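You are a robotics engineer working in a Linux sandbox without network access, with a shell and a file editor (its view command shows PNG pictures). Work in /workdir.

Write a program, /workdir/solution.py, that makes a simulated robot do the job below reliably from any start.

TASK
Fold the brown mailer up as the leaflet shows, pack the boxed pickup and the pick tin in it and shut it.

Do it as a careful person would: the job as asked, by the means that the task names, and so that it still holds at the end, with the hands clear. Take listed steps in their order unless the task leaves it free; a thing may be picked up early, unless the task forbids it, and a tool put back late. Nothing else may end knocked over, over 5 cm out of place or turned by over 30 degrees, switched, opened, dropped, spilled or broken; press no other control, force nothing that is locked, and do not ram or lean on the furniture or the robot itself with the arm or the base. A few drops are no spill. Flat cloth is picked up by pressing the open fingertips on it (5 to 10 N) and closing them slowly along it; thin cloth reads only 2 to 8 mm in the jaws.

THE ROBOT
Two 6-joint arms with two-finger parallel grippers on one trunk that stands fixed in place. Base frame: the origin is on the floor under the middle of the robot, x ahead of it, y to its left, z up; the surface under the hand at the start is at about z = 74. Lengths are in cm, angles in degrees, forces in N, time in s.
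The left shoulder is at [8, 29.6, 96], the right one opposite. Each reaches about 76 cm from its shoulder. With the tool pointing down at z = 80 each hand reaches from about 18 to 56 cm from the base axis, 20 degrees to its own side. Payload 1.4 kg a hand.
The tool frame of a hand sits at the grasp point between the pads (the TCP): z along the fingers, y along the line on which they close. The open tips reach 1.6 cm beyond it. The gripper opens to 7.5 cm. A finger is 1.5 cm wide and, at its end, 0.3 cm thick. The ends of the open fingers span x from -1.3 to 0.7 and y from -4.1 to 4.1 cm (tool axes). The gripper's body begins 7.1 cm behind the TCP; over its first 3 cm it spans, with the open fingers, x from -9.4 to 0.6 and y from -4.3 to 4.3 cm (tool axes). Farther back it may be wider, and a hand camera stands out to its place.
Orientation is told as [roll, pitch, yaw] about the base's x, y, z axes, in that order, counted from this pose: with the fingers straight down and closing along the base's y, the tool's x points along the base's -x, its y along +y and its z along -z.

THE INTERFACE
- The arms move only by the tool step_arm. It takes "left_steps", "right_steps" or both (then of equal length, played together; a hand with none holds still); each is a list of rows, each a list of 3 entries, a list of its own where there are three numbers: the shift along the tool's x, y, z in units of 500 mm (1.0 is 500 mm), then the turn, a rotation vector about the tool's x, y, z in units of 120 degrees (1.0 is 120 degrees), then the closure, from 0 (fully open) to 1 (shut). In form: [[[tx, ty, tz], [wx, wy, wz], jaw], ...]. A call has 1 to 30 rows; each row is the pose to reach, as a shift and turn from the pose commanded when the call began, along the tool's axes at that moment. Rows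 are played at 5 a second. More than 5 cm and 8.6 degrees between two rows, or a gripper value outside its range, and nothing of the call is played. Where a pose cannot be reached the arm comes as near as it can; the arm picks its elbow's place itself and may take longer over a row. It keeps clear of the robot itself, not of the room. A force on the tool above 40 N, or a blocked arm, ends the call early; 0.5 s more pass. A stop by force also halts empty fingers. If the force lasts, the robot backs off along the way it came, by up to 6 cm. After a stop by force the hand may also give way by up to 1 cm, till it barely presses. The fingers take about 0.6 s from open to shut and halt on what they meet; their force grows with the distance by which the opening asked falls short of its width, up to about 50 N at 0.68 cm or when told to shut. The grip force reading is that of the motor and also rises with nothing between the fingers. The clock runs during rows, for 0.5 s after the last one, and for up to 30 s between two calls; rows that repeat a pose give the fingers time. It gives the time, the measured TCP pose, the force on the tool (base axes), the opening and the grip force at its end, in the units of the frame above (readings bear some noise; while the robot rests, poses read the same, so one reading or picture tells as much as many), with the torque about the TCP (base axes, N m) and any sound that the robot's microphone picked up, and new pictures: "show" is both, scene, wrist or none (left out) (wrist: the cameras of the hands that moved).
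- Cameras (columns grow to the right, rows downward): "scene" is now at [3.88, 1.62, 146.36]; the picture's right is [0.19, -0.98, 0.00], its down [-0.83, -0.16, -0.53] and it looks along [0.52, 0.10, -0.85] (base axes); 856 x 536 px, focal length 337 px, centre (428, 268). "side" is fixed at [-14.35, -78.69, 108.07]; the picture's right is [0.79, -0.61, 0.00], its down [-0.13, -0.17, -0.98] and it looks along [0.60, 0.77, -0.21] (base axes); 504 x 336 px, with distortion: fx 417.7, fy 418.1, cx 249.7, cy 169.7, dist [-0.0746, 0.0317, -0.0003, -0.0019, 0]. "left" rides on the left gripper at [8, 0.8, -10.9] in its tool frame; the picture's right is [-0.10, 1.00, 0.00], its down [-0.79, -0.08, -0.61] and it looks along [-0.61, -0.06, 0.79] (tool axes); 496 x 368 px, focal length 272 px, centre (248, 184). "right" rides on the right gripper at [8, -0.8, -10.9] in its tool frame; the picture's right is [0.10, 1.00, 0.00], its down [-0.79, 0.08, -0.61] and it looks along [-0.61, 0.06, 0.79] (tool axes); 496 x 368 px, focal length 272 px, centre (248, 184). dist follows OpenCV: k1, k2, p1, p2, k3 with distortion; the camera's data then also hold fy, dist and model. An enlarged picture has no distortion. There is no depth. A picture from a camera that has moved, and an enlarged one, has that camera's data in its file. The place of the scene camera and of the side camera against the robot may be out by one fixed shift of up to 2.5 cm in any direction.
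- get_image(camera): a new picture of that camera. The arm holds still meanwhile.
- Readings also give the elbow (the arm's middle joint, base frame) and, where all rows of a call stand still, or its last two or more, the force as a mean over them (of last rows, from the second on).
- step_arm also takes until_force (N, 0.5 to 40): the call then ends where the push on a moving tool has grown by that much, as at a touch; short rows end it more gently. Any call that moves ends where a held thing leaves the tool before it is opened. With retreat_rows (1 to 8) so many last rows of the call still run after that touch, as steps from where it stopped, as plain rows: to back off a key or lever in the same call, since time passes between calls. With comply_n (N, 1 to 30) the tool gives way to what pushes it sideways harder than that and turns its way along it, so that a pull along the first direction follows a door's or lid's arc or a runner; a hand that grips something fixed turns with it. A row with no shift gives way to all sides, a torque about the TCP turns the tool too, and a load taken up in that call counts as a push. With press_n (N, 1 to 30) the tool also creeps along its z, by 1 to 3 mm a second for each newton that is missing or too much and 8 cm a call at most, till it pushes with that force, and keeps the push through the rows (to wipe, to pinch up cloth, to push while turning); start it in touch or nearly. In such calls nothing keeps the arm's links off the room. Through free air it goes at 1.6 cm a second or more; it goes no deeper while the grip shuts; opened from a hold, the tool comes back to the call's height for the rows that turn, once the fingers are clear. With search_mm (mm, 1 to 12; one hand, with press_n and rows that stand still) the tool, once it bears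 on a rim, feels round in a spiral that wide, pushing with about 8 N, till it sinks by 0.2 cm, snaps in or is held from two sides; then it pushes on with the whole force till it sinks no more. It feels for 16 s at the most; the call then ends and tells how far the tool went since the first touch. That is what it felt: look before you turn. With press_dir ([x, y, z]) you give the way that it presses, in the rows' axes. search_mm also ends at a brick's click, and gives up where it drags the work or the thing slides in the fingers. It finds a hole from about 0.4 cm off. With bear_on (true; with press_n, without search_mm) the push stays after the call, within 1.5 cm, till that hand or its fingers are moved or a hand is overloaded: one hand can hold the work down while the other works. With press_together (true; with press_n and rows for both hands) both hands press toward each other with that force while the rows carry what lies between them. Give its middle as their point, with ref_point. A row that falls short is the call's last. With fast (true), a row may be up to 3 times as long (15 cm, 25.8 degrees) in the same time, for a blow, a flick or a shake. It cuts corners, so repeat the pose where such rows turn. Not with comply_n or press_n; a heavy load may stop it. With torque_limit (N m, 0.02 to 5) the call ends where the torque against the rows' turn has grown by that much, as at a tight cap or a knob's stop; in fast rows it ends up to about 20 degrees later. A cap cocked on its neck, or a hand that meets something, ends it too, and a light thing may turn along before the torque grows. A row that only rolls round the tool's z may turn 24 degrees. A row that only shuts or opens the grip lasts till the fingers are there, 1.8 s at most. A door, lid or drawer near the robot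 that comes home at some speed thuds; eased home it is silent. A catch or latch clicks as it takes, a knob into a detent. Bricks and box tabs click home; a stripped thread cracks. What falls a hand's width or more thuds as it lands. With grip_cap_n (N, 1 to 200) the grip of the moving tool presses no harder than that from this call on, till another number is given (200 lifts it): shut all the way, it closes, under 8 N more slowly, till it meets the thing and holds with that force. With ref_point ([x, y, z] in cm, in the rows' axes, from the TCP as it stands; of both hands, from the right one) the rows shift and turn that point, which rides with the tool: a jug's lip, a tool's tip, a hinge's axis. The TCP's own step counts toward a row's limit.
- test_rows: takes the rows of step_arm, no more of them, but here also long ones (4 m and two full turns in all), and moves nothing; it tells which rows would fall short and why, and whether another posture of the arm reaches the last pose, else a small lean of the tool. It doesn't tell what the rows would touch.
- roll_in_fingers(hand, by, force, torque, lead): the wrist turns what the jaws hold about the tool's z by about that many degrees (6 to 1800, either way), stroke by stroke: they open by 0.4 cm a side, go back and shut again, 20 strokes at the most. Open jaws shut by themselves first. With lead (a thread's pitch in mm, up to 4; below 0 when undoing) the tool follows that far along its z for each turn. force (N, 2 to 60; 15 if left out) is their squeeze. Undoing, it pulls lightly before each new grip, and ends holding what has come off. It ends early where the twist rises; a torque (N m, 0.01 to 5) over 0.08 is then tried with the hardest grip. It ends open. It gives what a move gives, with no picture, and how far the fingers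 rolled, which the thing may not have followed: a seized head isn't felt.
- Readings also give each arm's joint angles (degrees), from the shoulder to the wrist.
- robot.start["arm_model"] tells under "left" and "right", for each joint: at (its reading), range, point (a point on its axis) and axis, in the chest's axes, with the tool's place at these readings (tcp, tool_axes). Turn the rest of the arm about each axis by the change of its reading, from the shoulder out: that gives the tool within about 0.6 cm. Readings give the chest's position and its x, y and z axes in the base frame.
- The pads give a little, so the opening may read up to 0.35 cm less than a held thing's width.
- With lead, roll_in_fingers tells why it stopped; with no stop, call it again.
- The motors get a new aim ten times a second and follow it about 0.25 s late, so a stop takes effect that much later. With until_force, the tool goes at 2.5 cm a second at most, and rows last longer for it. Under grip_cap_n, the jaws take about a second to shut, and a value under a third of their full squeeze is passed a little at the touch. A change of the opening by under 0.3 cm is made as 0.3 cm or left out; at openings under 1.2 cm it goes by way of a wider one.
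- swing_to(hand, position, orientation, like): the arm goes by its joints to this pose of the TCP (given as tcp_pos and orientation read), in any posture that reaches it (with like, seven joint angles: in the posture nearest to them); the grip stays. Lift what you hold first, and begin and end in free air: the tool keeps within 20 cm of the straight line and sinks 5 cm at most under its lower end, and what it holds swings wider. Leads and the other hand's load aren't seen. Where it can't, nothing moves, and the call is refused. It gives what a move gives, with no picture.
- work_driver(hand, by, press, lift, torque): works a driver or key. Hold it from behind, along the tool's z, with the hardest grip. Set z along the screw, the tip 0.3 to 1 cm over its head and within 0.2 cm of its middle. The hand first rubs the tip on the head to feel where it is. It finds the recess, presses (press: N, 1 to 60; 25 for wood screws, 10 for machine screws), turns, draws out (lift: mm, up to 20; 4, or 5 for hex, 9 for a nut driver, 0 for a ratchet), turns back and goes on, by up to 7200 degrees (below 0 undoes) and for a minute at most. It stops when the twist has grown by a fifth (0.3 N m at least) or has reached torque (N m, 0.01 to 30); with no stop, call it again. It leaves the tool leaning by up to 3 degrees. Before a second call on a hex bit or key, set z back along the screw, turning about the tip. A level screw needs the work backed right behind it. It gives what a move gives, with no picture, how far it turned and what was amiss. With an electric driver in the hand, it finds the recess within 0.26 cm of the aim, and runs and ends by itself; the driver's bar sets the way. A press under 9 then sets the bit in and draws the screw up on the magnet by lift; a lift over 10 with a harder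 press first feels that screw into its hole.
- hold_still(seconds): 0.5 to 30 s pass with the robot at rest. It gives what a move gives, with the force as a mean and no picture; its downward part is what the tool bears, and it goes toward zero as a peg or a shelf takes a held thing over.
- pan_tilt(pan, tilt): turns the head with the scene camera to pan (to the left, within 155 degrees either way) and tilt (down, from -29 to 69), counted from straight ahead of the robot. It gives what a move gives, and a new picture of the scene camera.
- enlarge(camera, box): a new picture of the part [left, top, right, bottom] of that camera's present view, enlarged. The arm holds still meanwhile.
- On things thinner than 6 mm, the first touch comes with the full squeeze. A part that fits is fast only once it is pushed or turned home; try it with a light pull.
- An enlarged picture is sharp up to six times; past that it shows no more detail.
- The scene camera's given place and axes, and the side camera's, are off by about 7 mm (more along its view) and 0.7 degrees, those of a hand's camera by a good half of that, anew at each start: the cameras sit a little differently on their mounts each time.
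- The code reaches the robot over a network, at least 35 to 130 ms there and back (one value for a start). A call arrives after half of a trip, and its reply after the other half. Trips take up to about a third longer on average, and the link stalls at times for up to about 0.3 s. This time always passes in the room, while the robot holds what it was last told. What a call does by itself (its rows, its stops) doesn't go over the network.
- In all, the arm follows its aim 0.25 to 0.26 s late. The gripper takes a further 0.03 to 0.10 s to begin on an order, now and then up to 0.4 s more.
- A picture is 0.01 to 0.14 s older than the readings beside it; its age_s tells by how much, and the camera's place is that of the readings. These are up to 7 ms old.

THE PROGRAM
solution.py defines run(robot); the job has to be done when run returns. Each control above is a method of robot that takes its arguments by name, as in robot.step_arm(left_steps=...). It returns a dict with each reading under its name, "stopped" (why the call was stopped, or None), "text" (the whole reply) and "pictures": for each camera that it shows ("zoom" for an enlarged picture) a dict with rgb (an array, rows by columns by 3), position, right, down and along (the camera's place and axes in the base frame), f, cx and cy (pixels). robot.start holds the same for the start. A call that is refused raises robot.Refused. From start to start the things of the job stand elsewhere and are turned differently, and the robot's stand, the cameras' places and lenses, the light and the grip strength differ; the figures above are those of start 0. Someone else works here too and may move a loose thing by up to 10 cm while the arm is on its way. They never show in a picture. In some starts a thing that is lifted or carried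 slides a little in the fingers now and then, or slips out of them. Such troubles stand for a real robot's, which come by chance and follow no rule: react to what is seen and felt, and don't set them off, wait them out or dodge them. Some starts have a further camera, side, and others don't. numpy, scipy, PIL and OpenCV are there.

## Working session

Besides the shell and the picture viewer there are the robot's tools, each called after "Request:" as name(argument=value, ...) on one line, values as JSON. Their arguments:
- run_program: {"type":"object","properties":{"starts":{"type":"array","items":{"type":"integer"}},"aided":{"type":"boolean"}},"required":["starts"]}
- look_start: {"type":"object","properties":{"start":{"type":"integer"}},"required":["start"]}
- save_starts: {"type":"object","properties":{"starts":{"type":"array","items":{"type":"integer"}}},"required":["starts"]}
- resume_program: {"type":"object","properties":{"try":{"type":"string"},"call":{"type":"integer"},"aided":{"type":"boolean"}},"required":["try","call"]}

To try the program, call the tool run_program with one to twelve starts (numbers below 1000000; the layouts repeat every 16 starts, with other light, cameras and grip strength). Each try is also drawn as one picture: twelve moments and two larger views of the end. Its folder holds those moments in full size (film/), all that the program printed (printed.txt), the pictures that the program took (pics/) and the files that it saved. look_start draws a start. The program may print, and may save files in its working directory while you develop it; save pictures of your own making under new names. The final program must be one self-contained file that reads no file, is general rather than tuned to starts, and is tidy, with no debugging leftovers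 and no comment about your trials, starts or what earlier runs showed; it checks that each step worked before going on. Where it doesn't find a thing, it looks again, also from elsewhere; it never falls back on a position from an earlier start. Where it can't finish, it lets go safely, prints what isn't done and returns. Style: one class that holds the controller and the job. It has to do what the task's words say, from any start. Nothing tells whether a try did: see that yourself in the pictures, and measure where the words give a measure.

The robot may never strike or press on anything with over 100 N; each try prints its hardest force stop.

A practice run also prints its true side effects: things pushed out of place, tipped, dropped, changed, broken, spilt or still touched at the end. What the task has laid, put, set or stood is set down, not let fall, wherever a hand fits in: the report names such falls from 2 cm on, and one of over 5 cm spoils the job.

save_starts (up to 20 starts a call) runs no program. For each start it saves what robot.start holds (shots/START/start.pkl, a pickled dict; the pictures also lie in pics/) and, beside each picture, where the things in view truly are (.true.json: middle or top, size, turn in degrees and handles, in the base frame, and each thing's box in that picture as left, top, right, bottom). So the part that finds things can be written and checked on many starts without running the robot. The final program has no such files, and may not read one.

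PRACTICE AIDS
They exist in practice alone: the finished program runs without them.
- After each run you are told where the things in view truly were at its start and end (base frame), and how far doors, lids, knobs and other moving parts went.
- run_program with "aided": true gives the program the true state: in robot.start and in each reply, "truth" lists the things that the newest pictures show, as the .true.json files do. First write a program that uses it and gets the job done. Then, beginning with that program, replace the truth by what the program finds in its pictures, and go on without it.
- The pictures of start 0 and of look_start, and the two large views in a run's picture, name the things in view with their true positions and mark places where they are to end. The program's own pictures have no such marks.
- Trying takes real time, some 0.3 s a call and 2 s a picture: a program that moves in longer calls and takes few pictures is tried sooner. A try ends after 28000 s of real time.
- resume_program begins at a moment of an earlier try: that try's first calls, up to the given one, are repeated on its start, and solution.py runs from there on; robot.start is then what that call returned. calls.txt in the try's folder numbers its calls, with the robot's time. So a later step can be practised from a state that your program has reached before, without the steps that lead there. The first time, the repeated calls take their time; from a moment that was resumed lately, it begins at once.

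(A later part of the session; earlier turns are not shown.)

```bash
cd /workdir; ls; ls dev; ls runs; cat dev/lib0.py
```

```text
dev
pics
runs
shots
solution.py
start0
e1.py
e2.py
e3.py
e4.py
flatfit.py
l
lib0.py
mont.py
util.py
002_start4
003_start14
004_start14
005_start14
006_start14
007_start14
008_start14
009_start13
009_start14
009_start24
010_start14
011_start13
011_start24
import numpy as np, cv2, json
from scipy.spatial.transform import Rotation as Rot
np.set_printoptions(precision=2,suppress=True,linewidth=160)
R0=np.diag([-1.,1,-1])
def rpy(a): return Rot.from_euler('xyz',a,degrees=True).as_matrix()@R0
def torpy(R): return Rot.from_matrix(R@R0).as_euler('xyz',degrees=True)
def rv(v): return Rot.from_rotvec(np.radians(v)).as_matrix()
def ang(R): return np.degrees(Rot.from_matrix(R).as_rotvec())
def A(*v): return np.array(v,float)
def proj(p,X):
    d=np.asarray(X,float)-p['position']; z=d@p['along']
    return np.stack([p['cx']+p['f']*(d@p['right'])/z,p['cy']+p['f']*(d@p['down'])/z],-1)
class Dev:
    def __init__(s,robot):
        s.r=robot; s.st=dict(robot.start); s.cmd={}; s.jaw={}; s.T={}; s.scene=robot.start.get('pictures',{}).get('scene')
        for h in ('left','right'):
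            s.cmd[h]=s.pose(h); s.jaw[h]=float(np.clip(1-s.st[h+'_width']/7.5,0,1))
        s.take(robot.start)
    def take(s,r):
        s.st.update(r); s.last=r
        tr=r.get('truth')
        if tr:
            for t in (tr['things'] if isinstance(tr,dict) else tr): s.T[t['name']]=t
        if 'scene' in (r.get('pictures') or {}): s.scene=r['pictures']['scene']
        return r
    def pose(s,h): return A(*s.st[h+'_tcp_pos']),rpy(s.st[h+'_orientation'])
    def swing(s,h,p,R,**k):
        r=s.take(s.r.swing_to(hand=h,position=[float(x) for x in p],orientation=[float(x) for x in torpy(R)],**k))
        s.cmd[h]=(A(*p),R); return r
    def play(s,paths,**k):
        n=max(len(v) for v in paths.values())
        for i in range(0,n,30):
            kw=dict(k); end={}
            for h,P in paths.items():
                P=list(P)+[P[-1]]*(n-len(P)); P=P[i:i+30]; p0,Rc=s.cmd[h]
                kw[h+'_steps']=[[(Rc.T@(p-p0)/50).tolist(),(ang(Rc.T@R)/120).tolist(),float(j)] for p,R,j in P]; end[h]=P[-1]
            r=s.take(s.r.step_arm(**kw))
            for h,(p,R,j) in end.items(): s.cmd[h]=(p,R); s.jaw[h]=j
            if r['stopped']:
                print('STOPPED',r['stopped'])
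                for h in paths: s.cmd[h]=s.pose(h)
                break
        return r
    def line(s,h,p,R=None,j=None,v=3.,w=8.,frm=None):
        p0,Rc,j0=frm or (*s.cmd[h],s.jaw[h]); R=Rc if R is None else R; j=j0 if j is None else j; p=A(*p)
        d=ang(Rc.T@R); n=max(1,int(np.ceil(max(np.linalg.norm(p-p0)/v,np.linalg.norm(d)/w))))
        return [(p0+(p-p0)*t,Rc@rv(d*t),j) for t in np.arange(1,n+1)/n]
    def go(s,h,p,R=None,j=None,v=3.,w=8.,**k): return s.play({h:s.line(h,p,R,j,v,w)},**k)
    def rep(s,h,tag=''):
        p,R=s.pose(h); pc,Rc=s.cmd[h]
        print(tag,h,'cmd',pc,'err',p-pc,'rot',ang(R@Rc.T),'F',A(*s.st[h+'_wrist_force']),'w',s.st[h+'_width'],'q',s.st[h+'_joint angles'])
    def zoom(s,X,half=12):
        uv=proj(s.scene,X); d=np.linalg.norm(A(*X)-s.scene['position']); hw=max(half*s.scene['f']/d,45); hh=hw*536/856
        u=np.clip(uv[0],hw,856-hw); v=np.clip(uv[1],hh,536-hh)
        return s.take(s.r.enlarge(camera='scene',box=[int(u-hw),int(v-hh),int(u+hw),int(v+hh)]))['pictures']['zoom']
    def frame(s):
        m=s.T['brown mailer']; a=np.radians(m['yaw']); s.o=A(m['centre'][0],m['centre'][1],74.0); s.B=rv([0,0,m['yaw']])
    def W(s,*p): return s.o+s.B@A(*p)
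    def tool(s,z,x):
        z=A(*z); z/=np.linalg.norm(z); x=A(*x); x=x-z*(x@z); x/=np.linalg.norm(x)
        return s.B@np.stack([x,np.cross(z,x),z],1)
    def tip(s,h,p,R,j=None,**k): return s.go(h,s.W(*p)-R@A(0.1,0,1.6),R,j,**k)
    def tips(s,h,L,**k):
        P=[]; f=None
        for p,R,j,v in L:
            P+=s.line(h,s.W(*p)-R@A(0.1,0,1.6),R,j,v,frm=f); f=P[-1]
        return P
    def where(s,h):
        p,R=s.pose(h); return s.B.T@(p+R@A(.1,0,1.6)-s.o)
    def angles(s,tag='',pic=True,at=(0,0,3),half=22):
        if pic: s.zoom(s.W(*at),half)
        m=s.T['brown mailer']
        print(tag,m['centre'],m['yaw'],m.get('tilt'),{''.join(w[0] for w in n.split()[2:]):t['now'] for n,t in s.T.items() if 'now' in t and abs(t['now'])>.5})
    def show(s,h,tag=''):
        p,R=s.pose(h); pc,Rc=s.cmd[h]
        print(tag,h,'tip',s.where(h),'err',s.B.T@(p-pc),'rot',ang(R@Rc.T),'F',s.B.T@A(*s.st[h+'_wrist_force']),'w',s.st[h+'_width'])
    def feel(s,h,xy,R,z0=1.6,f=3.5,step=.15):
        s.tip(h,[*xy,z0],R,v=.5); f0=s.st[h+'_wrist_force'][2]
        for z in np.arange(z0,-1.5,-step):
            s.tip(h,[*xy,z],R,v=step)
            if s.st[h+'_wrist_force'][2]-min(f0,1.5)>f: return z
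        return z
_log=open('log.txt','w'); _print=print
def print(*a): _print(*a,file=_log,flush=True)
```

```bash
cd /workdir; cat dev/flatfit.py; cat dev/util.py; cat dev/mont.py; cat dev/l; cat dev/e4.py
```

```text
import sys; sys.path.insert(0,'/workdir/dev')
import numpy as np,cv2,pickle
from scipy.spatial.transform import Rotation as Rot
from PIL import Image
np.set_printoptions(precision=2,suppress=True,linewidth=170)
def rv(v): return Rot.from_rotvec(np.radians(v)).as_matrix()
def ang(R): return np.degrees(Rot.from_matrix(R).as_rotvec())
def A(*v): return np.array(v,float)
TH=.3
SEG=[[(0,-11.45),(.7,-11.75),(1,-12.45)],[(1,-12.45),(9,-12.45)],[(9,-12.3),(11.6,-12.1),(14.05,-10.7),(14.05,-6.1)],[(14.2,-5.65),(16.23,-5.65)],[(16.3,-5.25),(23.68,-5.0),(23.68,-3.9)],[(23.68,-1.9),(23.68,1.9)],[(23.68,3.9),(23.68,5),(16.3,5.25)],
[(16.23,5.65),(14.2,5.65)],[(14.05,6.1),(14.05,10.7),(11.6,12.1),(10,12.22)],[(10.2,13.3),(11.4,14.1),(12.2,14.9),(14.05,17.3),(14.05,20.6),(8.2,22.8)],[(7.7,23.6),(7.7,27.65),(7.5,28.5),(7.1,29.1),(6.5,29.5),(5.7,29.65),(0,29.65)]]
def samples(SEG,step=.4):
    P=[];N=[];I=[];k=0
    for s in SEG:
        for a,b in zip(s[:-1],s[1:]):
            a=A(*a);b=A(*b);L=np.linalg.norm(b-a);n=max(1,int(L/step));t=(b-a)/L
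            for u in (np.arange(n)+.5)/n:
                for m in (1,-1):
                    q=a+(b-a)*u; P.append([q[0]*m,q[1],0]);N.append([t[1]*m,-t[0],0]);I.append((k,u,m))
            k+=1
    return np.array(P),np.array(N),np.array(I)
P0,N0,I0=samples(SEG)
def camof(p): return np.stack([p['right'],p['down'],p['along']],1),np.array(p['position'])
def pr(p,C,c,X):
    d=(X-c)@C; return np.stack([p['cx']+p['f']*d[:,0]/d[:,2],p['cy']+p['f']*d[:,1]/d[:,2]],1),d[:,2]
def prep(p):
    im=p['rgb'].astype(np.float32)+6
    im=cv2.GaussianBlur(im,(0,0),.7); L=np.log(im)
    return L[...,2],L[...,0]-L[...,2]
def samp(im,uv): return cv2.remap(im,(uv[...,0]-.5).astype(np.float32),(uv[...,1]-.5).astype(np.float32),cv2.INTER_LINEAR,borderMode=cv2.BORDER_CONSTANT,borderValue=np.nan)
def fit(p,C,c,ranges=(40,40,25,15,8,4,3,3),sig=(1.,4.)):
    lb,ch=prep(p); C0,c0=C.copy(),c.copy()
    for rg in ranges:
        P=P0.copy(); P[:,2]=np.where(((c-P)*N0).sum(1)>0,0,TH)
        uv,z=pr(p,C,c,P); Tn=np.cross([0,0,1],N0); t=pr(p,C,c,P+.01*Tn)[0]-uv; t/=np.linalg.norm(t,axis=1,keepdims=True)
        n=np.stack([t[:,1],-t[:,0]],1); n*=np.sign((n*(pr(p,C,c,P+.01*N0)[0]-uv)).sum(1))[:,None]
        s=np.arange(-rg-4,rg+4.1,.5); U=uv[:,None]+s[None,:,None]*n[:,None]
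        b=samp(lb,U); h=samp(ch,U)
        g=(b[:,10:-6]-b[:,6:-10]); dh=h[:,:-16]-h[:,16:]; ss=s[8:-8]
        sc=np.where((dh>.22)&(b[:,16:]>np.log(70))&(g>.1),g,0); sc=np.nan_to_num(sc)*np.exp(-.5*(ss/rg)**2)
        k=sc.argmax(1); ok=(sc.max(1)>0)&(z>3)&(k>0)&(k<len(ss)-1); k=np.clip(k,1,len(ss)-2); i=np.arange(len(k))
        g=np.nan_to_num(g); den=g[i,k-1]-2*g[i,k]+g[i,k+1]; off=ss[k]+.5*np.clip(.5*(g[i,k-1]-g[i,k+1])/np.where(den<-1e-6,den,-1),-1,1)
        tgt=uv+off[:,None]*n
        for it in range(4):
            res=lambda C,c:((pr(p,C,c,P[ok])[0]-tgt[ok])*n[ok]).sum(1)
            r=res(C,c); J=np.stack([(res(C,c+e*.01)-r)/.01 for e in np.eye(3)]+[(res(rv(e*.01)@C,c)-r)/.01 for e in np.eye(3)],1)
            sc_=max(rg/6,.5); w=1/(1+(r/sc_)**2)/sc_**2/4
            W=np.diag([1/sig[0]**2]*3+[1/sig[1]**2]*3); x=np.r_[c-c0,ang(C@C0.T)]
            H=J.T@(w[:,None]*J)+W; dx=-np.linalg.solve(H,J.T@(w*r)+W@x); c=c+dx[:3]; C=rv(dx[3:])@C
    r=res(C,c); scale=np.abs((n*(pr(p,C,c,P+.01*N0)[0]-uv)).sum(1))/.01
    return C,c,dict(ok=ok,r=r,cm=-r/scale[ok],uv=uv,tgt=tgt,H=H)
if __name__=='__main__':
    R0=np.diag([-1.,1,-1]); allr=[];OUT={}
    for run in sys.argv[1:]:
        out,T,am=pickle.load(open(f'/workdir/runs/{run}/data.pkl','rb'))
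        m=T['brown mailer']; o=A(*m['centre'][:2],74); 
        v=A(*T['brown mailer right inner wall']['centre'])-A(*T['brown mailer left inner wall']['centre']); B=rv([0,0,np.degrees(np.arctan2(v[1],v[0]))])
        OUT[run]=[]
        for e in out:
            p=e[1]; C,c=camof(p); Cb,cb=B.T@C,B.T@(c-o)
            C1,c1,f=fit(p,Cb,cb); C1,c1,f=fit(p,C1,c1,(15,8,4,3,3))
            good=np.abs(f['r'])<1.5
            if good.sum()>100: allr+= [(*I0[f['ok']][j],f['cm'][j]) for j in np.where(np.abs(f['cm'])<.4)[0]]
            Cw,cw=B@C1,B@c1+o
            if e[0]=='scene': print('scene',cw-c,ang(Cw@C.T),good.sum(),np.std(f['r'][good])); continue
            h=e[0]; pt=A(*e[2][h+'_tcp_pos']); Rt=Rot.from_euler('xyz',e[2][h+'_orientation'],degrees=True).as_matrix()@R0
            D=Cw@C.T; tip=pt+1.6*Rt[:,2]; tipt=cw+D@(tip-c)
            sd=np.sqrt(np.diag(np.linalg.inv(f['H'])))
            print(h[0],tip.round(0),'z',Rt[:,2].round(1),'dtip',tipt-tip,'drot',ang(D).round(1),'tool',(Rt.T@ang(D)).round(1),good.sum(),f['ok'].sum(),sd[:3].max().round(2))
            OUT[run].append((h,e[2],pt,Rt,cw+D@(pt-c),D@Rt,good.sum(),sd,(C,c,Cw,cw)))
        OUT[run]=(OUT[run],am)
    pickle.dump(OUT,open('/tmp/errs.pkl','wb'))
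    a=np.array(allr); k=0
    for s in SEG:
        for q,b in zip(s[:-1],s[1:]):
            m=a[a[:,0]==k]; k+=1
            if len(m)>5: print(q,b,len(m),np.median(m[m[:,1]<=.5,3]).round(2),np.median(m[m[:,1]>=.5,3]).round(2))
import json,pickle,glob,numpy as np,cv2
from PIL import Image
def loadpic(f):
    p=json.load(open(f[:-4]+'.json')); p={k:(np.array(v) if isinstance(v,list) else v) for k,v in p.items()}
    p['rgb']=np.array(Image.open(f).convert('RGB')); return p
def truth(s):
    T={}
    for f in glob.glob(f'/workdir/shots/{s}/pics/*.true.json'):
        for t in json.load(open(f))['things']: T[t['name']]=t
    return T
def proj(p,X):
    d=np.asarray(X,float)-p['position']; z=d@p['along']
    return np.stack([p['cx']+p['f']*(d@p['right'])/z,p['cy']+p['f']*(d@p['down'])/z],-1)
def rect(p,o,ex,ey,xr,yr,res):
    xs=np.arange(xr[0],xr[1],res); ys=np.arange(yr[1],yr[0],-res)
    X,Y=np.meshgrid(xs,ys); P=np.array(o)+X[...,None]*np.array(ex)+Y[...,None]*np.array(ey)
    uv=proj(p,P).astype(np.float32)
    return cv2.remap(p['rgb'],uv[...,0]-.5,uv[...,1]-.5,cv2.INTER_CUBIC)
import sys,glob
from PIL import Image,ImageDraw
# mont.py run pattern [first last] cols width
run=sorted(glob.glob(f'/workdir/runs/*{sys.argv[1]}*'))[-1] if sys.argv[1]!='L' else sorted(glob.glob('/workdir/runs/*'),key=lambda s:int(s.split('/')[-1].split('_')[0]))[-1]
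fs=sorted(f for f in glob.glob(f'{run}/pics/*.png') if any(k in f.split('/')[-1] for k in sys.argv[2].split(',')))
sl=sys.argv[3] if len(sys.argv)>3 else ':'
fs=eval(f'fs[{sl}]') if ':' in sl else [fs[int(i)] for i in sl.split(',')]
cols=int(sys.argv[4]) if len(sys.argv)>4 else 3; w=int(sys.argv[5]) if len(sys.argv)>5 else 520
ims=[Image.open(f) for f in fs]; h=max(int(w*i.height/i.width) for i in ims)
W=Image.new('RGB',(cols*w,h*((len(fs)+cols-1)//cols)))
for i,(f,im) in enumerate(zip(fs,ims)):
    im=im.convert('RGB').resize((w,int(w*im.height/im.width)),Image.LANCZOS); ImageDraw.Draw(im).text((3,3),f.split('/')[-1][:-4],fill=(0,255,0)); W.paste(im,((i%cols)*w,(i//cols)*h))
W.save('/tmp/a.png'); print(run,len(fs))
#!/bin/bash
cd /workdir; d=$(ls -d runs/* | sort -t/ -k2 -n | tail -${1:-1}); for x in $d; do echo "== $x"; cat $x/log.txt $x/printed.txt 2>/dev/null | cut -c1-220; done
import pickle
def run(robot):
    d=Dev(robot); d.frame(); out=[]
    d.take(robot.pan_tilt(pan=0,tilt=62))
    d.go('right',[25,-45,98],rpy([0,0,0]),1); d.go('left',[25,45,98],rpy([0,0,0]),1)
    out.append(('scene',d.zoom(d.W(0,8,0),40),None))
    rng=np.random.default_rng(1)
    for h,sg in (('right',1),('left',-1)):
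        for i in range(22):
            p=[sg*rng.uniform(2,16),rng.uniform(-9,6),rng.uniform(4,12)]
            tilt=rng.choice([0,0,25,45,60]); az=np.radians(rng.uniform(-20,80)); t=np.radians(tilt)
            z=A(-sg*np.cos(az)*np.sin(t),np.sin(az)*np.sin(t),-np.cos(t))
            yw=np.radians(rng.uniform(-30,90) if tilt<30 else rng.uniform(-40,0))
            R=d.tool(z,[sg*np.sin(yw),-np.cos(yw),0])
            if tilt>=30: p[2]+=3
            r=d.tip(h,p,R,1); r=d.play({h:[(*d.cmd[h],1)]},show='wrist')
            out.append((h,r['pictures'][h],{k:r[k] for k in r if k.startswith(h)},d.cmd[h]))
        d.go(h,[25,-45*sg,98],rpy([0,0,0]),1)
    pickle.dump((out,d.T,robot.start['arm_model']),open('data.pkl','wb'))
```

View /workdir/start0/pics/000_scene.png

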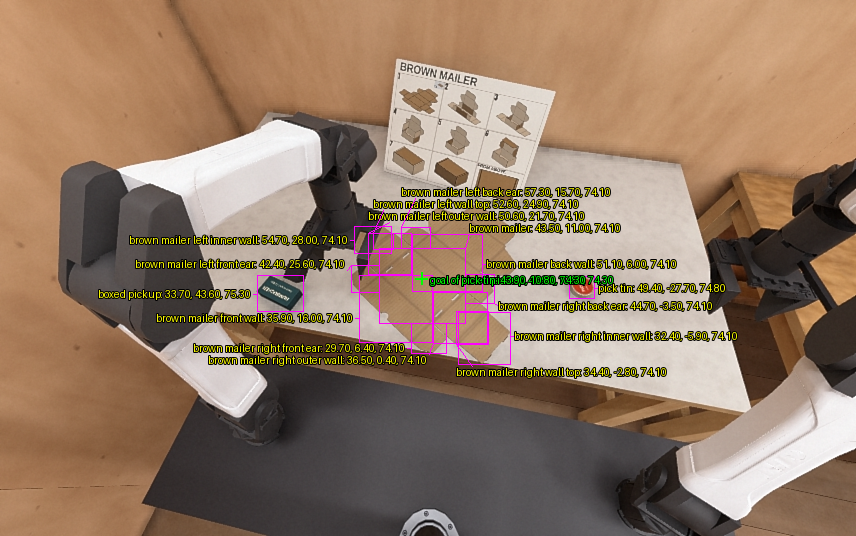

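```bash
cd /workdir; ls /tmp/errs.pkl; python3 dev/flatfit.py 011_start13 011_start24 | head -100; python3 -c "
import pickle
O=pickle.load(open('/tmp/errs.pkl','rb'))
import pprint; pprint.pprint(O['011_start13'][1],width=200); pprint.pprint(O['011_start13'][0][0][1])"
```

```text
/tmp/errs.pkl
scene [-0.32 -1.19 -1.57] [ 0.27 -0.24  0.13] 350 0.46897891757000854
r [ 42. -11.  82.] z [ 0.   0.9 -0.5] dtip [-0.38  0.37 -0.04] drot [-1.5 -0.6 -1.9] tool [ 1.3 -2.1  0.4] 126 128 0.12
r [ 35. -17.  85.] z [-0.4  0.8 -0.5] dtip [-0.49  0.35 -0.92] drot [-2.4 -1.1 -0.5] tool [ 2.5 -1.   0.3] 183 200 0.07
r [ 33. -13.  84.] z [ 0.  0. -1.] dtip [ 0.44  0.54 -0.57] drot [ 0.4 -3.7 -3.1] tool [-0.6 -3.7  3.1] 145 146 0.08
r [ 31. -12.  80.] z [ 0.  0. -1.] dtip [ 0.25  0.79 -0.32] drot [ 0.3 -3.7 -3.2] tool [ 0.6 -3.6  3.2] 145 152 0.09
r [ 43. -11.  86.] z [ 0.  0. -1.] dtip [-0.09  0.84 -0.33] drot [-0.2 -3.9 -3.4] tool [ 1.2 -3.8  3.4] 149 150 0.12
r [42. -6. 85.] z [-0.2  0.7 -0.7] dtip [-0.29  0.51 -0.43] drot [-1.7 -1.7 -2. ] tool [ 1.4 -2.7  0.7] 129 139 0.12
r [ 38. -16.  85.] z [ 0.2  0.4 -0.9] dtip [-0.15  0.58  0.23] drot [-0.3 -2.3 -3.6] tool [ 2.5 -2.6  2.3] 212 213 0.1
r [36. -6. 85.] z [ 0.  0. -1.] dtip [-0.03  0.84 -0.49] drot [ 0.5 -4.  -3.2] tool [ 0.4 -4.   3.2] 152 154 0.15
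r [ 37. -17.  85.] z [-0.2  0.8 -0.5] dtip [-0.25  0.33 -0.82] drot [-2.  -0.9 -0.8] tool [ 2.  -1.1  0.2] 180 182 0.05
r [ 40. -14.  82.] z [ 0.5  0.5 -0.7] dtip [-0.34  0.22  1.33] drot [ 0.6 -1.3 -3.8] tool [-0.3 -3.2  2.4] 150 152 0.11
r [40. -6. 88.] z [ 0.2  0.8 -0.5] dtip [-0.13  0.22  0.5 ] drot [ 0.2 -0.7 -2.7] tool [-0.4 -2.6  0.8] 167 167 0.13
r [36. -5. 87.] z [ 0.7  0.5 -0.5] dtip [-0.34  0.22  1.29] drot [ 2.7 -1.3 -2.6] tool [-2.  -2.4  2.4] 155 156 0.27
r [37. -8. 87.] z [-0.2  0.8 -0.5] dtip [ 0.23  0.34 -0.71] drot [-1.2  0.1 -0.3] tool [ 1.1 -0.3  0.5] 99 99 0.23
r [ 35. -18.  86.] z [-0.4  0.8 -0.5] dtip [-0.45  0.27 -0.92] drot [-2.4 -1.1 -0.7] tool [ 2.4 -1.3  0.5] 204 220 0.06
r [ 41. -17.  85.] z [-0.  0. -1.] dtip [-0.45  0.73 -0.11] drot [-0.  -3.6 -3.4] tool [ 3.4 -1.1  3.4] 251 261 0.04
r [40. -8. 82.] z [ 0.5  0.4 -0.7] dtip [0.07 0.13 0.97] drot [ 1.8 -1.9 -3.2] tool [-1.6 -2.9  2.4] 145 147 0.2
r [ 33. -11.  86.] z [ 0.1  0.7 -0.7] dtip [ 0.09  0.2  -0.04] drot [-0.6 -1.3 -2.7] tool [-0.3 -2.9  0.9] 158 173 0.06
r [34. -9. 79.] z [ 0.  0. -1.] dtip [ 0.19  0.69 -0.46] drot [ 0.8 -4.  -3.2] tool [ 1.1 -3.9  3.2] 129 131 0.18
r [ 39. -15.  84.] z [ 0.5  0.7 -0.5] dtip [-0.22  0.26  0.79] drot [ 0.4 -0.8 -2.6] tool [ 0.1 -2.6  1. ] 168 169 0.12
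r [ 36. -10.  83.] z [ 0.8  0.3 -0.5] dtip [-0.68  0.46  1.76] drot [ 2.9 -1.7 -3.1] tool [-1.5 -2.8  3.4] 145 145 0.25
r [ 34. -10.  83.] z [ 0.7  0.4 -0.5] dtip [-0.08  0.09  1.42] drot [ 3.  -1.6 -2.4] tool [-2.2 -2.2  2.8] 156 168 0.16
r [ 38. -11.  87.] z [ 0.4  0.5 -0.8] dtip [0.04 0.43 0.62] drot [ 0.9 -1.9 -3.3] tool [-0.6 -3.3  2. ] 170 173 0.15
l [35. 11. 81.] z [-0. -0. -1.] dtip [-0.28 -0.09 -0.2 ] drot [-1.9 -2.1 -3.3] tool [ 2.7 -0.9  3.3] 106 109 0.09
l [30.  1. 81.] z [ 0.2 -0.4 -0.9] dtip [-0.2  -0.29  0.06] drot [-1.  -2.4 -2.6] tool [ 0.8 -1.8  3.1] 187 191 0.1
l [35. 13. 87.] z [ 0.5 -0.4 -0.7] dtip [-0.5  -0.54  0.45] drot [ 1.  -3.2 -2. ] tool [ 1.3 -1.4  3.4] 186 187 0.15
l [32.  8. 82.] z [ 0.5 -0.5 -0.7] dtip [-0.17 -0.42  0.26] drot [ 0.5 -3.5 -2.2] tool [ 1.9 -0.5  3.7] 158 160 0.07
l [33.  0. 87.] z [ 0.8 -0.3 -0.5] dtip [-0.74 -0.71  0.19] drot [ 1.4 -2.1 -1.9] tool [1.5 0.1 2.8] 175 175 0.19
l [40.  2. 81.] z [ 0. -0. -1.] dtip [-0.17 -0.41 -0.21] drot [-1.8 -1.2 -2.5] tool [-0.1 -2.2  2.5] 134 140 0.08
l [37.  1. 83.] z [ 0.2 -0.8 -0.5] dtip [-0.47  0.11  0.14] drot [-0.7 -4.4 -2.5] tool [1.8 0.1 4.8] 95 95 0.2
l [39.  5. 83.] z [ 0. -0. -1.] dtip [-0.31 -0.65  0.06] drot [-1.3 -1.3 -2.4] tool [ 0.7 -1.7  2.4] 155 162 0.13
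l [31.  2. 89.] z [ 0.9 -0.  -0.5] dtip [-0.85 -0.94 -0.08] drot [ 1.4 -0.5 -1.6] tool [0.8 0.1 2. ] 151 152 0.28
l [35.  4. 81.] z [ 0.  0. -1.] dtip [-0.35 -0.8  -0.16] drot [-1.1 -1.5 -2.5] tool [ 0.6 -1.8  2.5] 177 191 0.06
l [33. -1. 89.] z [ 0.6 -0.3 -0.7] dtip [-0.63 -0.59  0.02] drot [ 0.9 -1.9 -2.3] tool [ 1.5 -0.2  2.8] 186 186 0.17
l [39.  2. 78.] z [ 0. -0. -1.] dtip [-0.09 -0.39 -0.16] drot [-1.9 -1.  -2.6] tool [-0.6 -2.1  2.6] 108 111 0.08
l [38.  3. 83.] z [ 0.  0. -1.] dtip [-0.43 -0.69 -0.3 ] drot [-1.1 -1.9 -2.7] tool [ 1.  -1.9  2.7] 161 163 0.12
l [24.  7. 85.] z [ 0.4 -0.8 -0.5] dtip [-1.12 -0.64  0.82] drot [ 0.8 -3.6 -1.1] tool [ 1.  -0.8  3.7] 142 145 0.28
l [29. -1. 83.] z [ 0. -0. -1.] dtip [-0.24 -0.69 -0.28] drot [-1.7 -1.2 -2.4] tool [ 0.9 -1.9  2.4] 197 198 0.07
l [34. 11. 83.] z [-0.  0. -1.] dtip [-0.22 -0.72 -0.16] drot [-1.7 -1.5 -2.6] tool [-0.2 -2.2  2.6] 251 263 0.03
l [27.  1. 86.] z [ 0. -0. -1.] dtip [-0.28 -0.66 -0.27] drot [-1.8 -1.2 -2.7] tool [ 1.2 -1.8  2.7] 235 244 0.07
l [25.  5. 79.] z [ 0.4 -0.2 -0.9] dtip [-0.56 -0.8   0.2 ] drot [-0.5 -1.4 -2.3] tool [ 0.8 -1.4  2.3] 163 164 0.15
l [40.  2. 82.] z [ 0.1 -0.7 -0.7] dtip [-0.37 -0.28  0.19] drot [-0.5 -3.9 -2.1] tool [ 1.2 -1.   4.2] 118 139 0.12
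l [27.  1. 78.] z [ 0.1 -0.4 -0.9] dtip [-0.21 -0.47  0.09] drot [-1.  -2.6 -2.6] tool [ 1.5 -0.9  3.4] 231 236 0.04
l [31.  5. 86.] z [ 0. -0. -1.] dtip [-0.26 -0.68 -0.24] drot [-1.8 -1.4 -2.4] tool [ 0.5 -2.2  2.4] 237 239 0.06
l [38. 11. 81.] z [ 0.  -0.9 -0.5] dtip [-0.5  -0.02  0.4 ] drot [-0.3 -4.4 -1.1] tool [ 0.9 -1.1  4.3] 150 151 0.14
scene [-2.34 -0.8   0.49] [ 0.15 -0.31 -0.24] 323 0.4617935599749991
r [42. -4. 82.] z [-0.   0.9 -0.5] dtip [ 0.1   0.69 -0.37] drot [-0.9 -1.3 -0. ] tool [ 0.8 -0.8 -1.1] 126 126 0.12
r [ 35. -10.  85.] z [-0.4  0.8 -0.5] dtip [ 0.12  0.94 -0.99] drot [-0.  -1.5  1. ] tool [ 0.8  0.1 -1.6] 151 158 0.06
r [33. -6. 84.] z [ 0.  0. -1.] dtip [ 0.6   0.21 -0.98] drot [ 0.2 -1.2  0.6] tool [-0.2 -1.2 -0.6] 142 142 0.08
r [31. -5. 80.] z [-0.  0. -1.] dtip [ 0.51  0.34 -0.73] drot [-0.3 -1.1  0.4] tool [ 0.6 -1.  -0.4] 146 150 0.09
r [42. -3. 86.] z [-0.  0. -1.] dtip [ 0.19  0.46 -0.83] drot [-0.6 -1.3  0.2] tool [ 0.9 -1.1 -0.2] 143 144 0.11
r [42.  1. 85.] z [-0.3  0.7 -0.7] dtip [ 0.05  0.59 -0.78] drot [-0.6 -1.4  0.5] tool [ 1.  -0.7 -1.1] 132 140 0.12
r [38. -9. 85.] z [ 0.1  0.4 -0.9] dtip [ 0.28  0.56 -0.37] drot [-0.7 -1.1 -0.2] tool [ 1.2 -0.5 -0.4] 220 222 0.1
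r [36.  1. 85.] z [ 0.  0. -1.] dtip [ 0.29  0.35 -0.94] drot [-0.2 -1.5  0.4] tool [ 0.6 -1.4 -0.4] 154 156 0.15
r [ 37. -10.  85.] z [-0.3  0.8 -0.5] dtip [ 0.34  0.82 -0.83] drot [-0.3 -1.5  0.7] tool [ 0.7 -0.1 -1.5] 178 181 0.05
r [40. -7. 83.] z [ 0.5  0.5 -0.7] dtip [0.13 0.25 0.19] drot [-1.  -0.5 -0.6] tool [ 0.7 -1.  -0.4] 154 155 0.11
r [39.  2. 88.] z [ 0.2  0.8 -0.5] dtip [ 0.44  0.42 -0.38] drot [-0.6 -1.2 -0.3] tool [ 0.2 -1.  -1. ] 169 169 0.12
r [36.  2. 87.] z [ 0.7  0.6 -0.5] dtip [ 0.52  0.05 -0.09] drot [-0.4 -0.9 -0.1] tool [-0.2 -0.6 -0.8] 158 158 0.25
r [37. -1. 87.] z [-0.3  0.8 -0.5] dtip [ 0.59  0.67 -0.9 ] drot [ 0.  -0.4  1.3] tool [ 0.3  0.8 -1. ] 108 109 0.22
r [ 36. -11.  86.] z [-0.4  0.8 -0.5] dtip [ 0.17  0.86 -1.01] drot [-0.  -1.4  0.9] tool [ 0.7  0.  -1.5] 155 163 0.05
r [ 41. -10.  85.] z [-0.  0. -1.] dtip [-0.16  0.73 -0.67] drot [-0.4 -1.1  0.2] tool [ 1.2  0.1 -0.2] 213 223 0.04
r [39. -0. 82.] z [ 0.5  0.5 -0.7] dtip [ 0.57  0.08 -0.23] drot [-0.5 -1.  -0. ] tool [-0.2 -0.8 -0.7] 152 155 0.18
r [33. -4. 86.] z [ 0.1  0.7 -0.7] dtip [ 0.36  0.42 -0.7 ] drot [-0.5 -1.3  0.2] tool [ 0.1 -0.9 -1.1] 154 166 0.06
r [34. -2. 79.] z [-0.  0. -1.] dtip [ 0.33  0.51 -0.72] drot [-0.4 -1.2  0.1] tool [ 0.9 -0.9 -0.1] 135 137 0.14
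r [39. -8. 85.] z [ 0.4  0.7 -0.5] dtip [0.41 0.49 0.03] drot [-0.7 -1.  -0.4] tool [ 0.4 -0.9 -0.9] 173 174 0.12
r [36. -3. 83.] z [ 0.8  0.3 -0.5] dtip [0.18 0.29 0.38] drot [-0.6 -0.5 -0.6] tool [ 0.2 -0.9 -0.4] 150 150 0.23
r [33. -3. 83.] z [ 0.7  0.5 -0.5] dtip [0.63 0.05 0.01] drot [-0.3 -0.9  0.2] tool [-0.4 -0.4 -0.7] 164 174 0.13
r [38. -4. 87.] z [ 0.4  0.5 -0.8] dtip [ 0.4   0.36 -0.27] drot [-0.6 -1.1 -0.1] tool [ 0.3 -1.  -0.7] 170 175 0.14
l [34. 17. 81.] z [-0. -0. -1.] dtip [-0.23  1.76 -0.38] drot [ 2.6  3.2 -4.2] tool [-3.8  1.5  4.2] 88 91 0.13
l [29.  8. 80.] z [ 0.2 -0.4 -0.9] dtip [ 0.77  1.8  -1.22] drot [ 5.3  1.3 -2.6] tool [-3.5  4.   2.8] 212 220 0.06
l [34. 20. 87.] z [ 0.6 -0.4 -0.7] dtip [-0.09  0.55 -1.9 ] drot [ 3.8  3.  -1.4] tool [-4.1  2.3  1.9] 171 187 0.14
l [31. 15. 82.] z [ 0.5 -0.5 -0.7] dtip [ 0.37  0.62 -2.31] drot [ 4.   2.2 -1.4] tool [-4.5  0.1  1.7] 154 155 0.06
l [33.  7. 87.] z [ 0.8 -0.3 -0.5] dtip [ 0.84  1.43 -2.88] drot [ 7.5  1.5 -0.6] tool [-4.8 -1.2  5.9] 179 180 0.18
l [39.  9. 81.] z [ 0. -0. -1.] dtip [ 0.99  1.34 -0.11] drot [ 4.6  2.4 -3.4] tool [-0.3  5.2  3.4] 164 168 0.06
l [36.  8. 82.] z [ 0.2 -0.8 -0.5] dtip [ 0.8   0.36 -2.07] drot [ 3.5  2.  -1.2] tool [-3.9  1.5 -0.2] 105 114 0.14
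l [39. 12. 83.] z [-0. -0. -1.] dtip [ 0.43  1.25 -0.05] drot [ 4.6  2.9 -3.4] tool [-3.4  4.3  3.4] 140 146 0.12
l [30.  9. 88.] z [ 0.9  0.  -0.5] dtip [ 0.94  1.87 -1.57] drot [ 8.7  0.9 -0.8] tool [-3.4 -1.8  7.9] 156 158 0.22
l [34. 11. 81.] z [ 0.  0. -1.] dtip [ 0.59  1.52 -0.01] drot [ 4.5  2.4 -3.7] tool [-3.6  3.7  3.7] 141 145 0.08
l [33.  6. 89.] z [ 0.6 -0.3 -0.7] dtip [ 0.5   1.72 -2.52] drot [ 7.2  1.4 -1.5] tool [-5.  -1.4  5.4] 183 184 0.16
l [38.  9. 78.] z [ 0. -0. -1.] dtip [ 1.09  1.23 -0.09] drot [ 4.5  2.4 -3.4] tool [1.3 5.  3.3] 97 100 0.08
l [38. 10. 83.] z [ 0.  0. -1.] dtip [ 0.27  1.45 -0.35] drot [ 4.6  2.4 -3.6] tool [-4.6  2.4  3.6] 144 145 0.14
l [24. 14. 84.] z [ 0.4 -0.7 -0.5] dtip [-0.18 -0.3  -1.68] drot [3.9 2.2 0.3] tool [-4.5 -0.4 -0.2] 134 136 0.23
l [29.  6. 82.] z [-0.  0. -1.] dtip [ 1.15  1.72 -0.28] drot [ 5.1  1.5 -3.5] tool [-3.8  3.8  3.5] 199 202 0.08
l [34. 18. 83.] z [-0.  0. -1.] dtip [0.78 1.05 0.01] drot [ 4.   2.9 -3.5] tool [-0.3  4.9  3.5] 189 208 0.05
l [26.  7. 85.] z [-0.  0. -1.] dtip [ 1.13  1.93 -0.34] drot [ 4.9  1.4 -3.6] tool [-4.1  3.1  3.6] 209 222 0.07
l [25. 12. 79.] z [ 0.4 -0.2 -0.9] dtip [ 1.13  2.03 -0.93] drot [ 6.2  1.2 -2.9] tool [-3.5  3.8  4.6] 240 246 0.04
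l [40.  9. 82.] z [ 0.1 -0.7 -0.7] dtip [ 0.27  0.78 -1.72] drot [ 2.7  1.7 -2.9] tool [-3.5  2.3  1.1] 119 128 0.13
l [27.  8. 78.] z [ 0.1 -0.4 -0.9] dtip [ 0.39  1.73 -1.33] drot [ 4.6  1.8 -2.9] tool [-5.1  1.3  2.3] 165 167 0.06
l [31. 12. 86.] z [-0.  0. -1.] dtip [ 0.97  1.42 -0.1 ] drot [ 4.7  2.2 -3.3] tool [-2.4  4.5  3.3] 222 229 0.06
l [37. 18. 81.] z [ 0.1 -0.9 -0.5] dtip [ 0.18 -0.11 -0.71] drot [ 1.8  1.7 -2. ] tool [-2.7  1.7 -0.3] 143 143 0.15
(0, -11.45) (0.7, -11.75) 49 -0.14 -0.14
(0.7, -11.75) (1, -12.45) 46 -0.12 -0.12
(1, -12.45) (9, -12.45) 729 -0.0 -0.0
(9, -12.3) (11.6, -12.1) 165 -0.06 -0.05
(11.6, -12.1) (14.05, -10.7) 186 -0.0 -0.0
(14.05, -10.7) (14.05, -6.1) 512 0.01 0.01
(14.2, -5.65) (16.23, -5.65) 248 0.08 0.07
(16.3, -5.25) (23.68, -5.0) 697 0.04 0.01
(23.68, -5.0) (23.68, -3.9) 38 -0.14 -0.12
(23.68, -1.9) (23.68, 1.9) 283 -0.09 -0.07
{'left': {'at': [35.71, 24.07, 0.0, 81.65, 74.09, 90.31, 35.45],
          'axis': [[0.0, 0.0, -1.0], [0.5837, 0.812, 0.0], [0.0, 0.0, 0.0], [0.5837, 0.812, 0.0], [0.5837, 0.812, 0.0], [0.812, -0.5837, 0.0035], [-0.006, -0.0024, 1.0]],
          'point': [[6.0, 30.0, -4.09], [7.62, 28.83, 0.0], [7.62, 28.83, 0.0], [16.36, 22.55, 24.11], [36.83, 7.83, 23.24], [40.06, 5.51, 15.86], [36.88, 7.83, 12.31]],
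          'range': [[-148.0, 173.0], [-88.0, 118.0], [0.0, 0.0], [2.0, 175.0], [-88.0, 88.0], [2.0, 178.0], [-118.0, 118.0]],
          'slides': [False, False, False, False, False, False, False],
          'tcp': [32.56, 7.88, -0.81],
          'tool_axes': [[-1.0, 0.0045, -0.006], [0.0045, 1.0, 0.0024], [0.006, 0.0024, -1.0]]},
 'right': {'at': [13.68, 9.95, 0.0, 90.63, 79.44, 89.74, 13.39],
           'axis': [[0.0, 0.0, 1.0], [-0.2365, 0.9716, 0.0], [0.0, 0.0, 0.0], [-0.2365, 0.9716, 0.0], [-0.2365, 0.9716, 0.0], [-0.9716, -0.2365, 0.0003], [-0.0014, 0.0044, -1.0]],
           'point': [[6.0, -30.0, -4.09], [7.94, -29.52, 0.0], [7.94, -29.52, 0.0], [12.37, -28.45, 26.0], [36.84, -22.49, 27.4], [40.68, -21.56, 20.0], [36.84, -22.48, 16.47]],
           'range': [[-148.0, 173.0], [-88.0, 118.0], [0.0, 0.0], [2.0, 175.0], [-88.0, 88.0], [2.0, 178.0], [-118.0, 118.0]],
           'slides': [False, False, False, False, False, False, False],
           'tcp': [32.42, -22.44, 3.38],
           'tool_axes': [[-1.0, -0.0051, 0.0014], [-0.0051, 1.0, 0.0044], [-0.0014, 0.0044, -1.0]]}}
{"right joints allow a turn about the tool's z of": [100.0, -140.0],
 'right_elbow': [26.58, -28.59, 114.72],
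 'right_ft_torque': [-0.03, 0.03, 0.01],
 'right_gripper_force': 44.0,
 'right_joint angles': [4.0, 44.9, 0.0, 99.8, 28.4, 30.6, 13.9],
 'right_mean force': [-2.78, 0.16, 1.24],
 'right_orientation': [59.5, 5.1, -3.1],
 'right_tcp_pos': [42.12, -12.56, 82.78],
 'right_width': 0.0,
 'right_wrist_force': [-2.9, 0.0, -0.1]}
```

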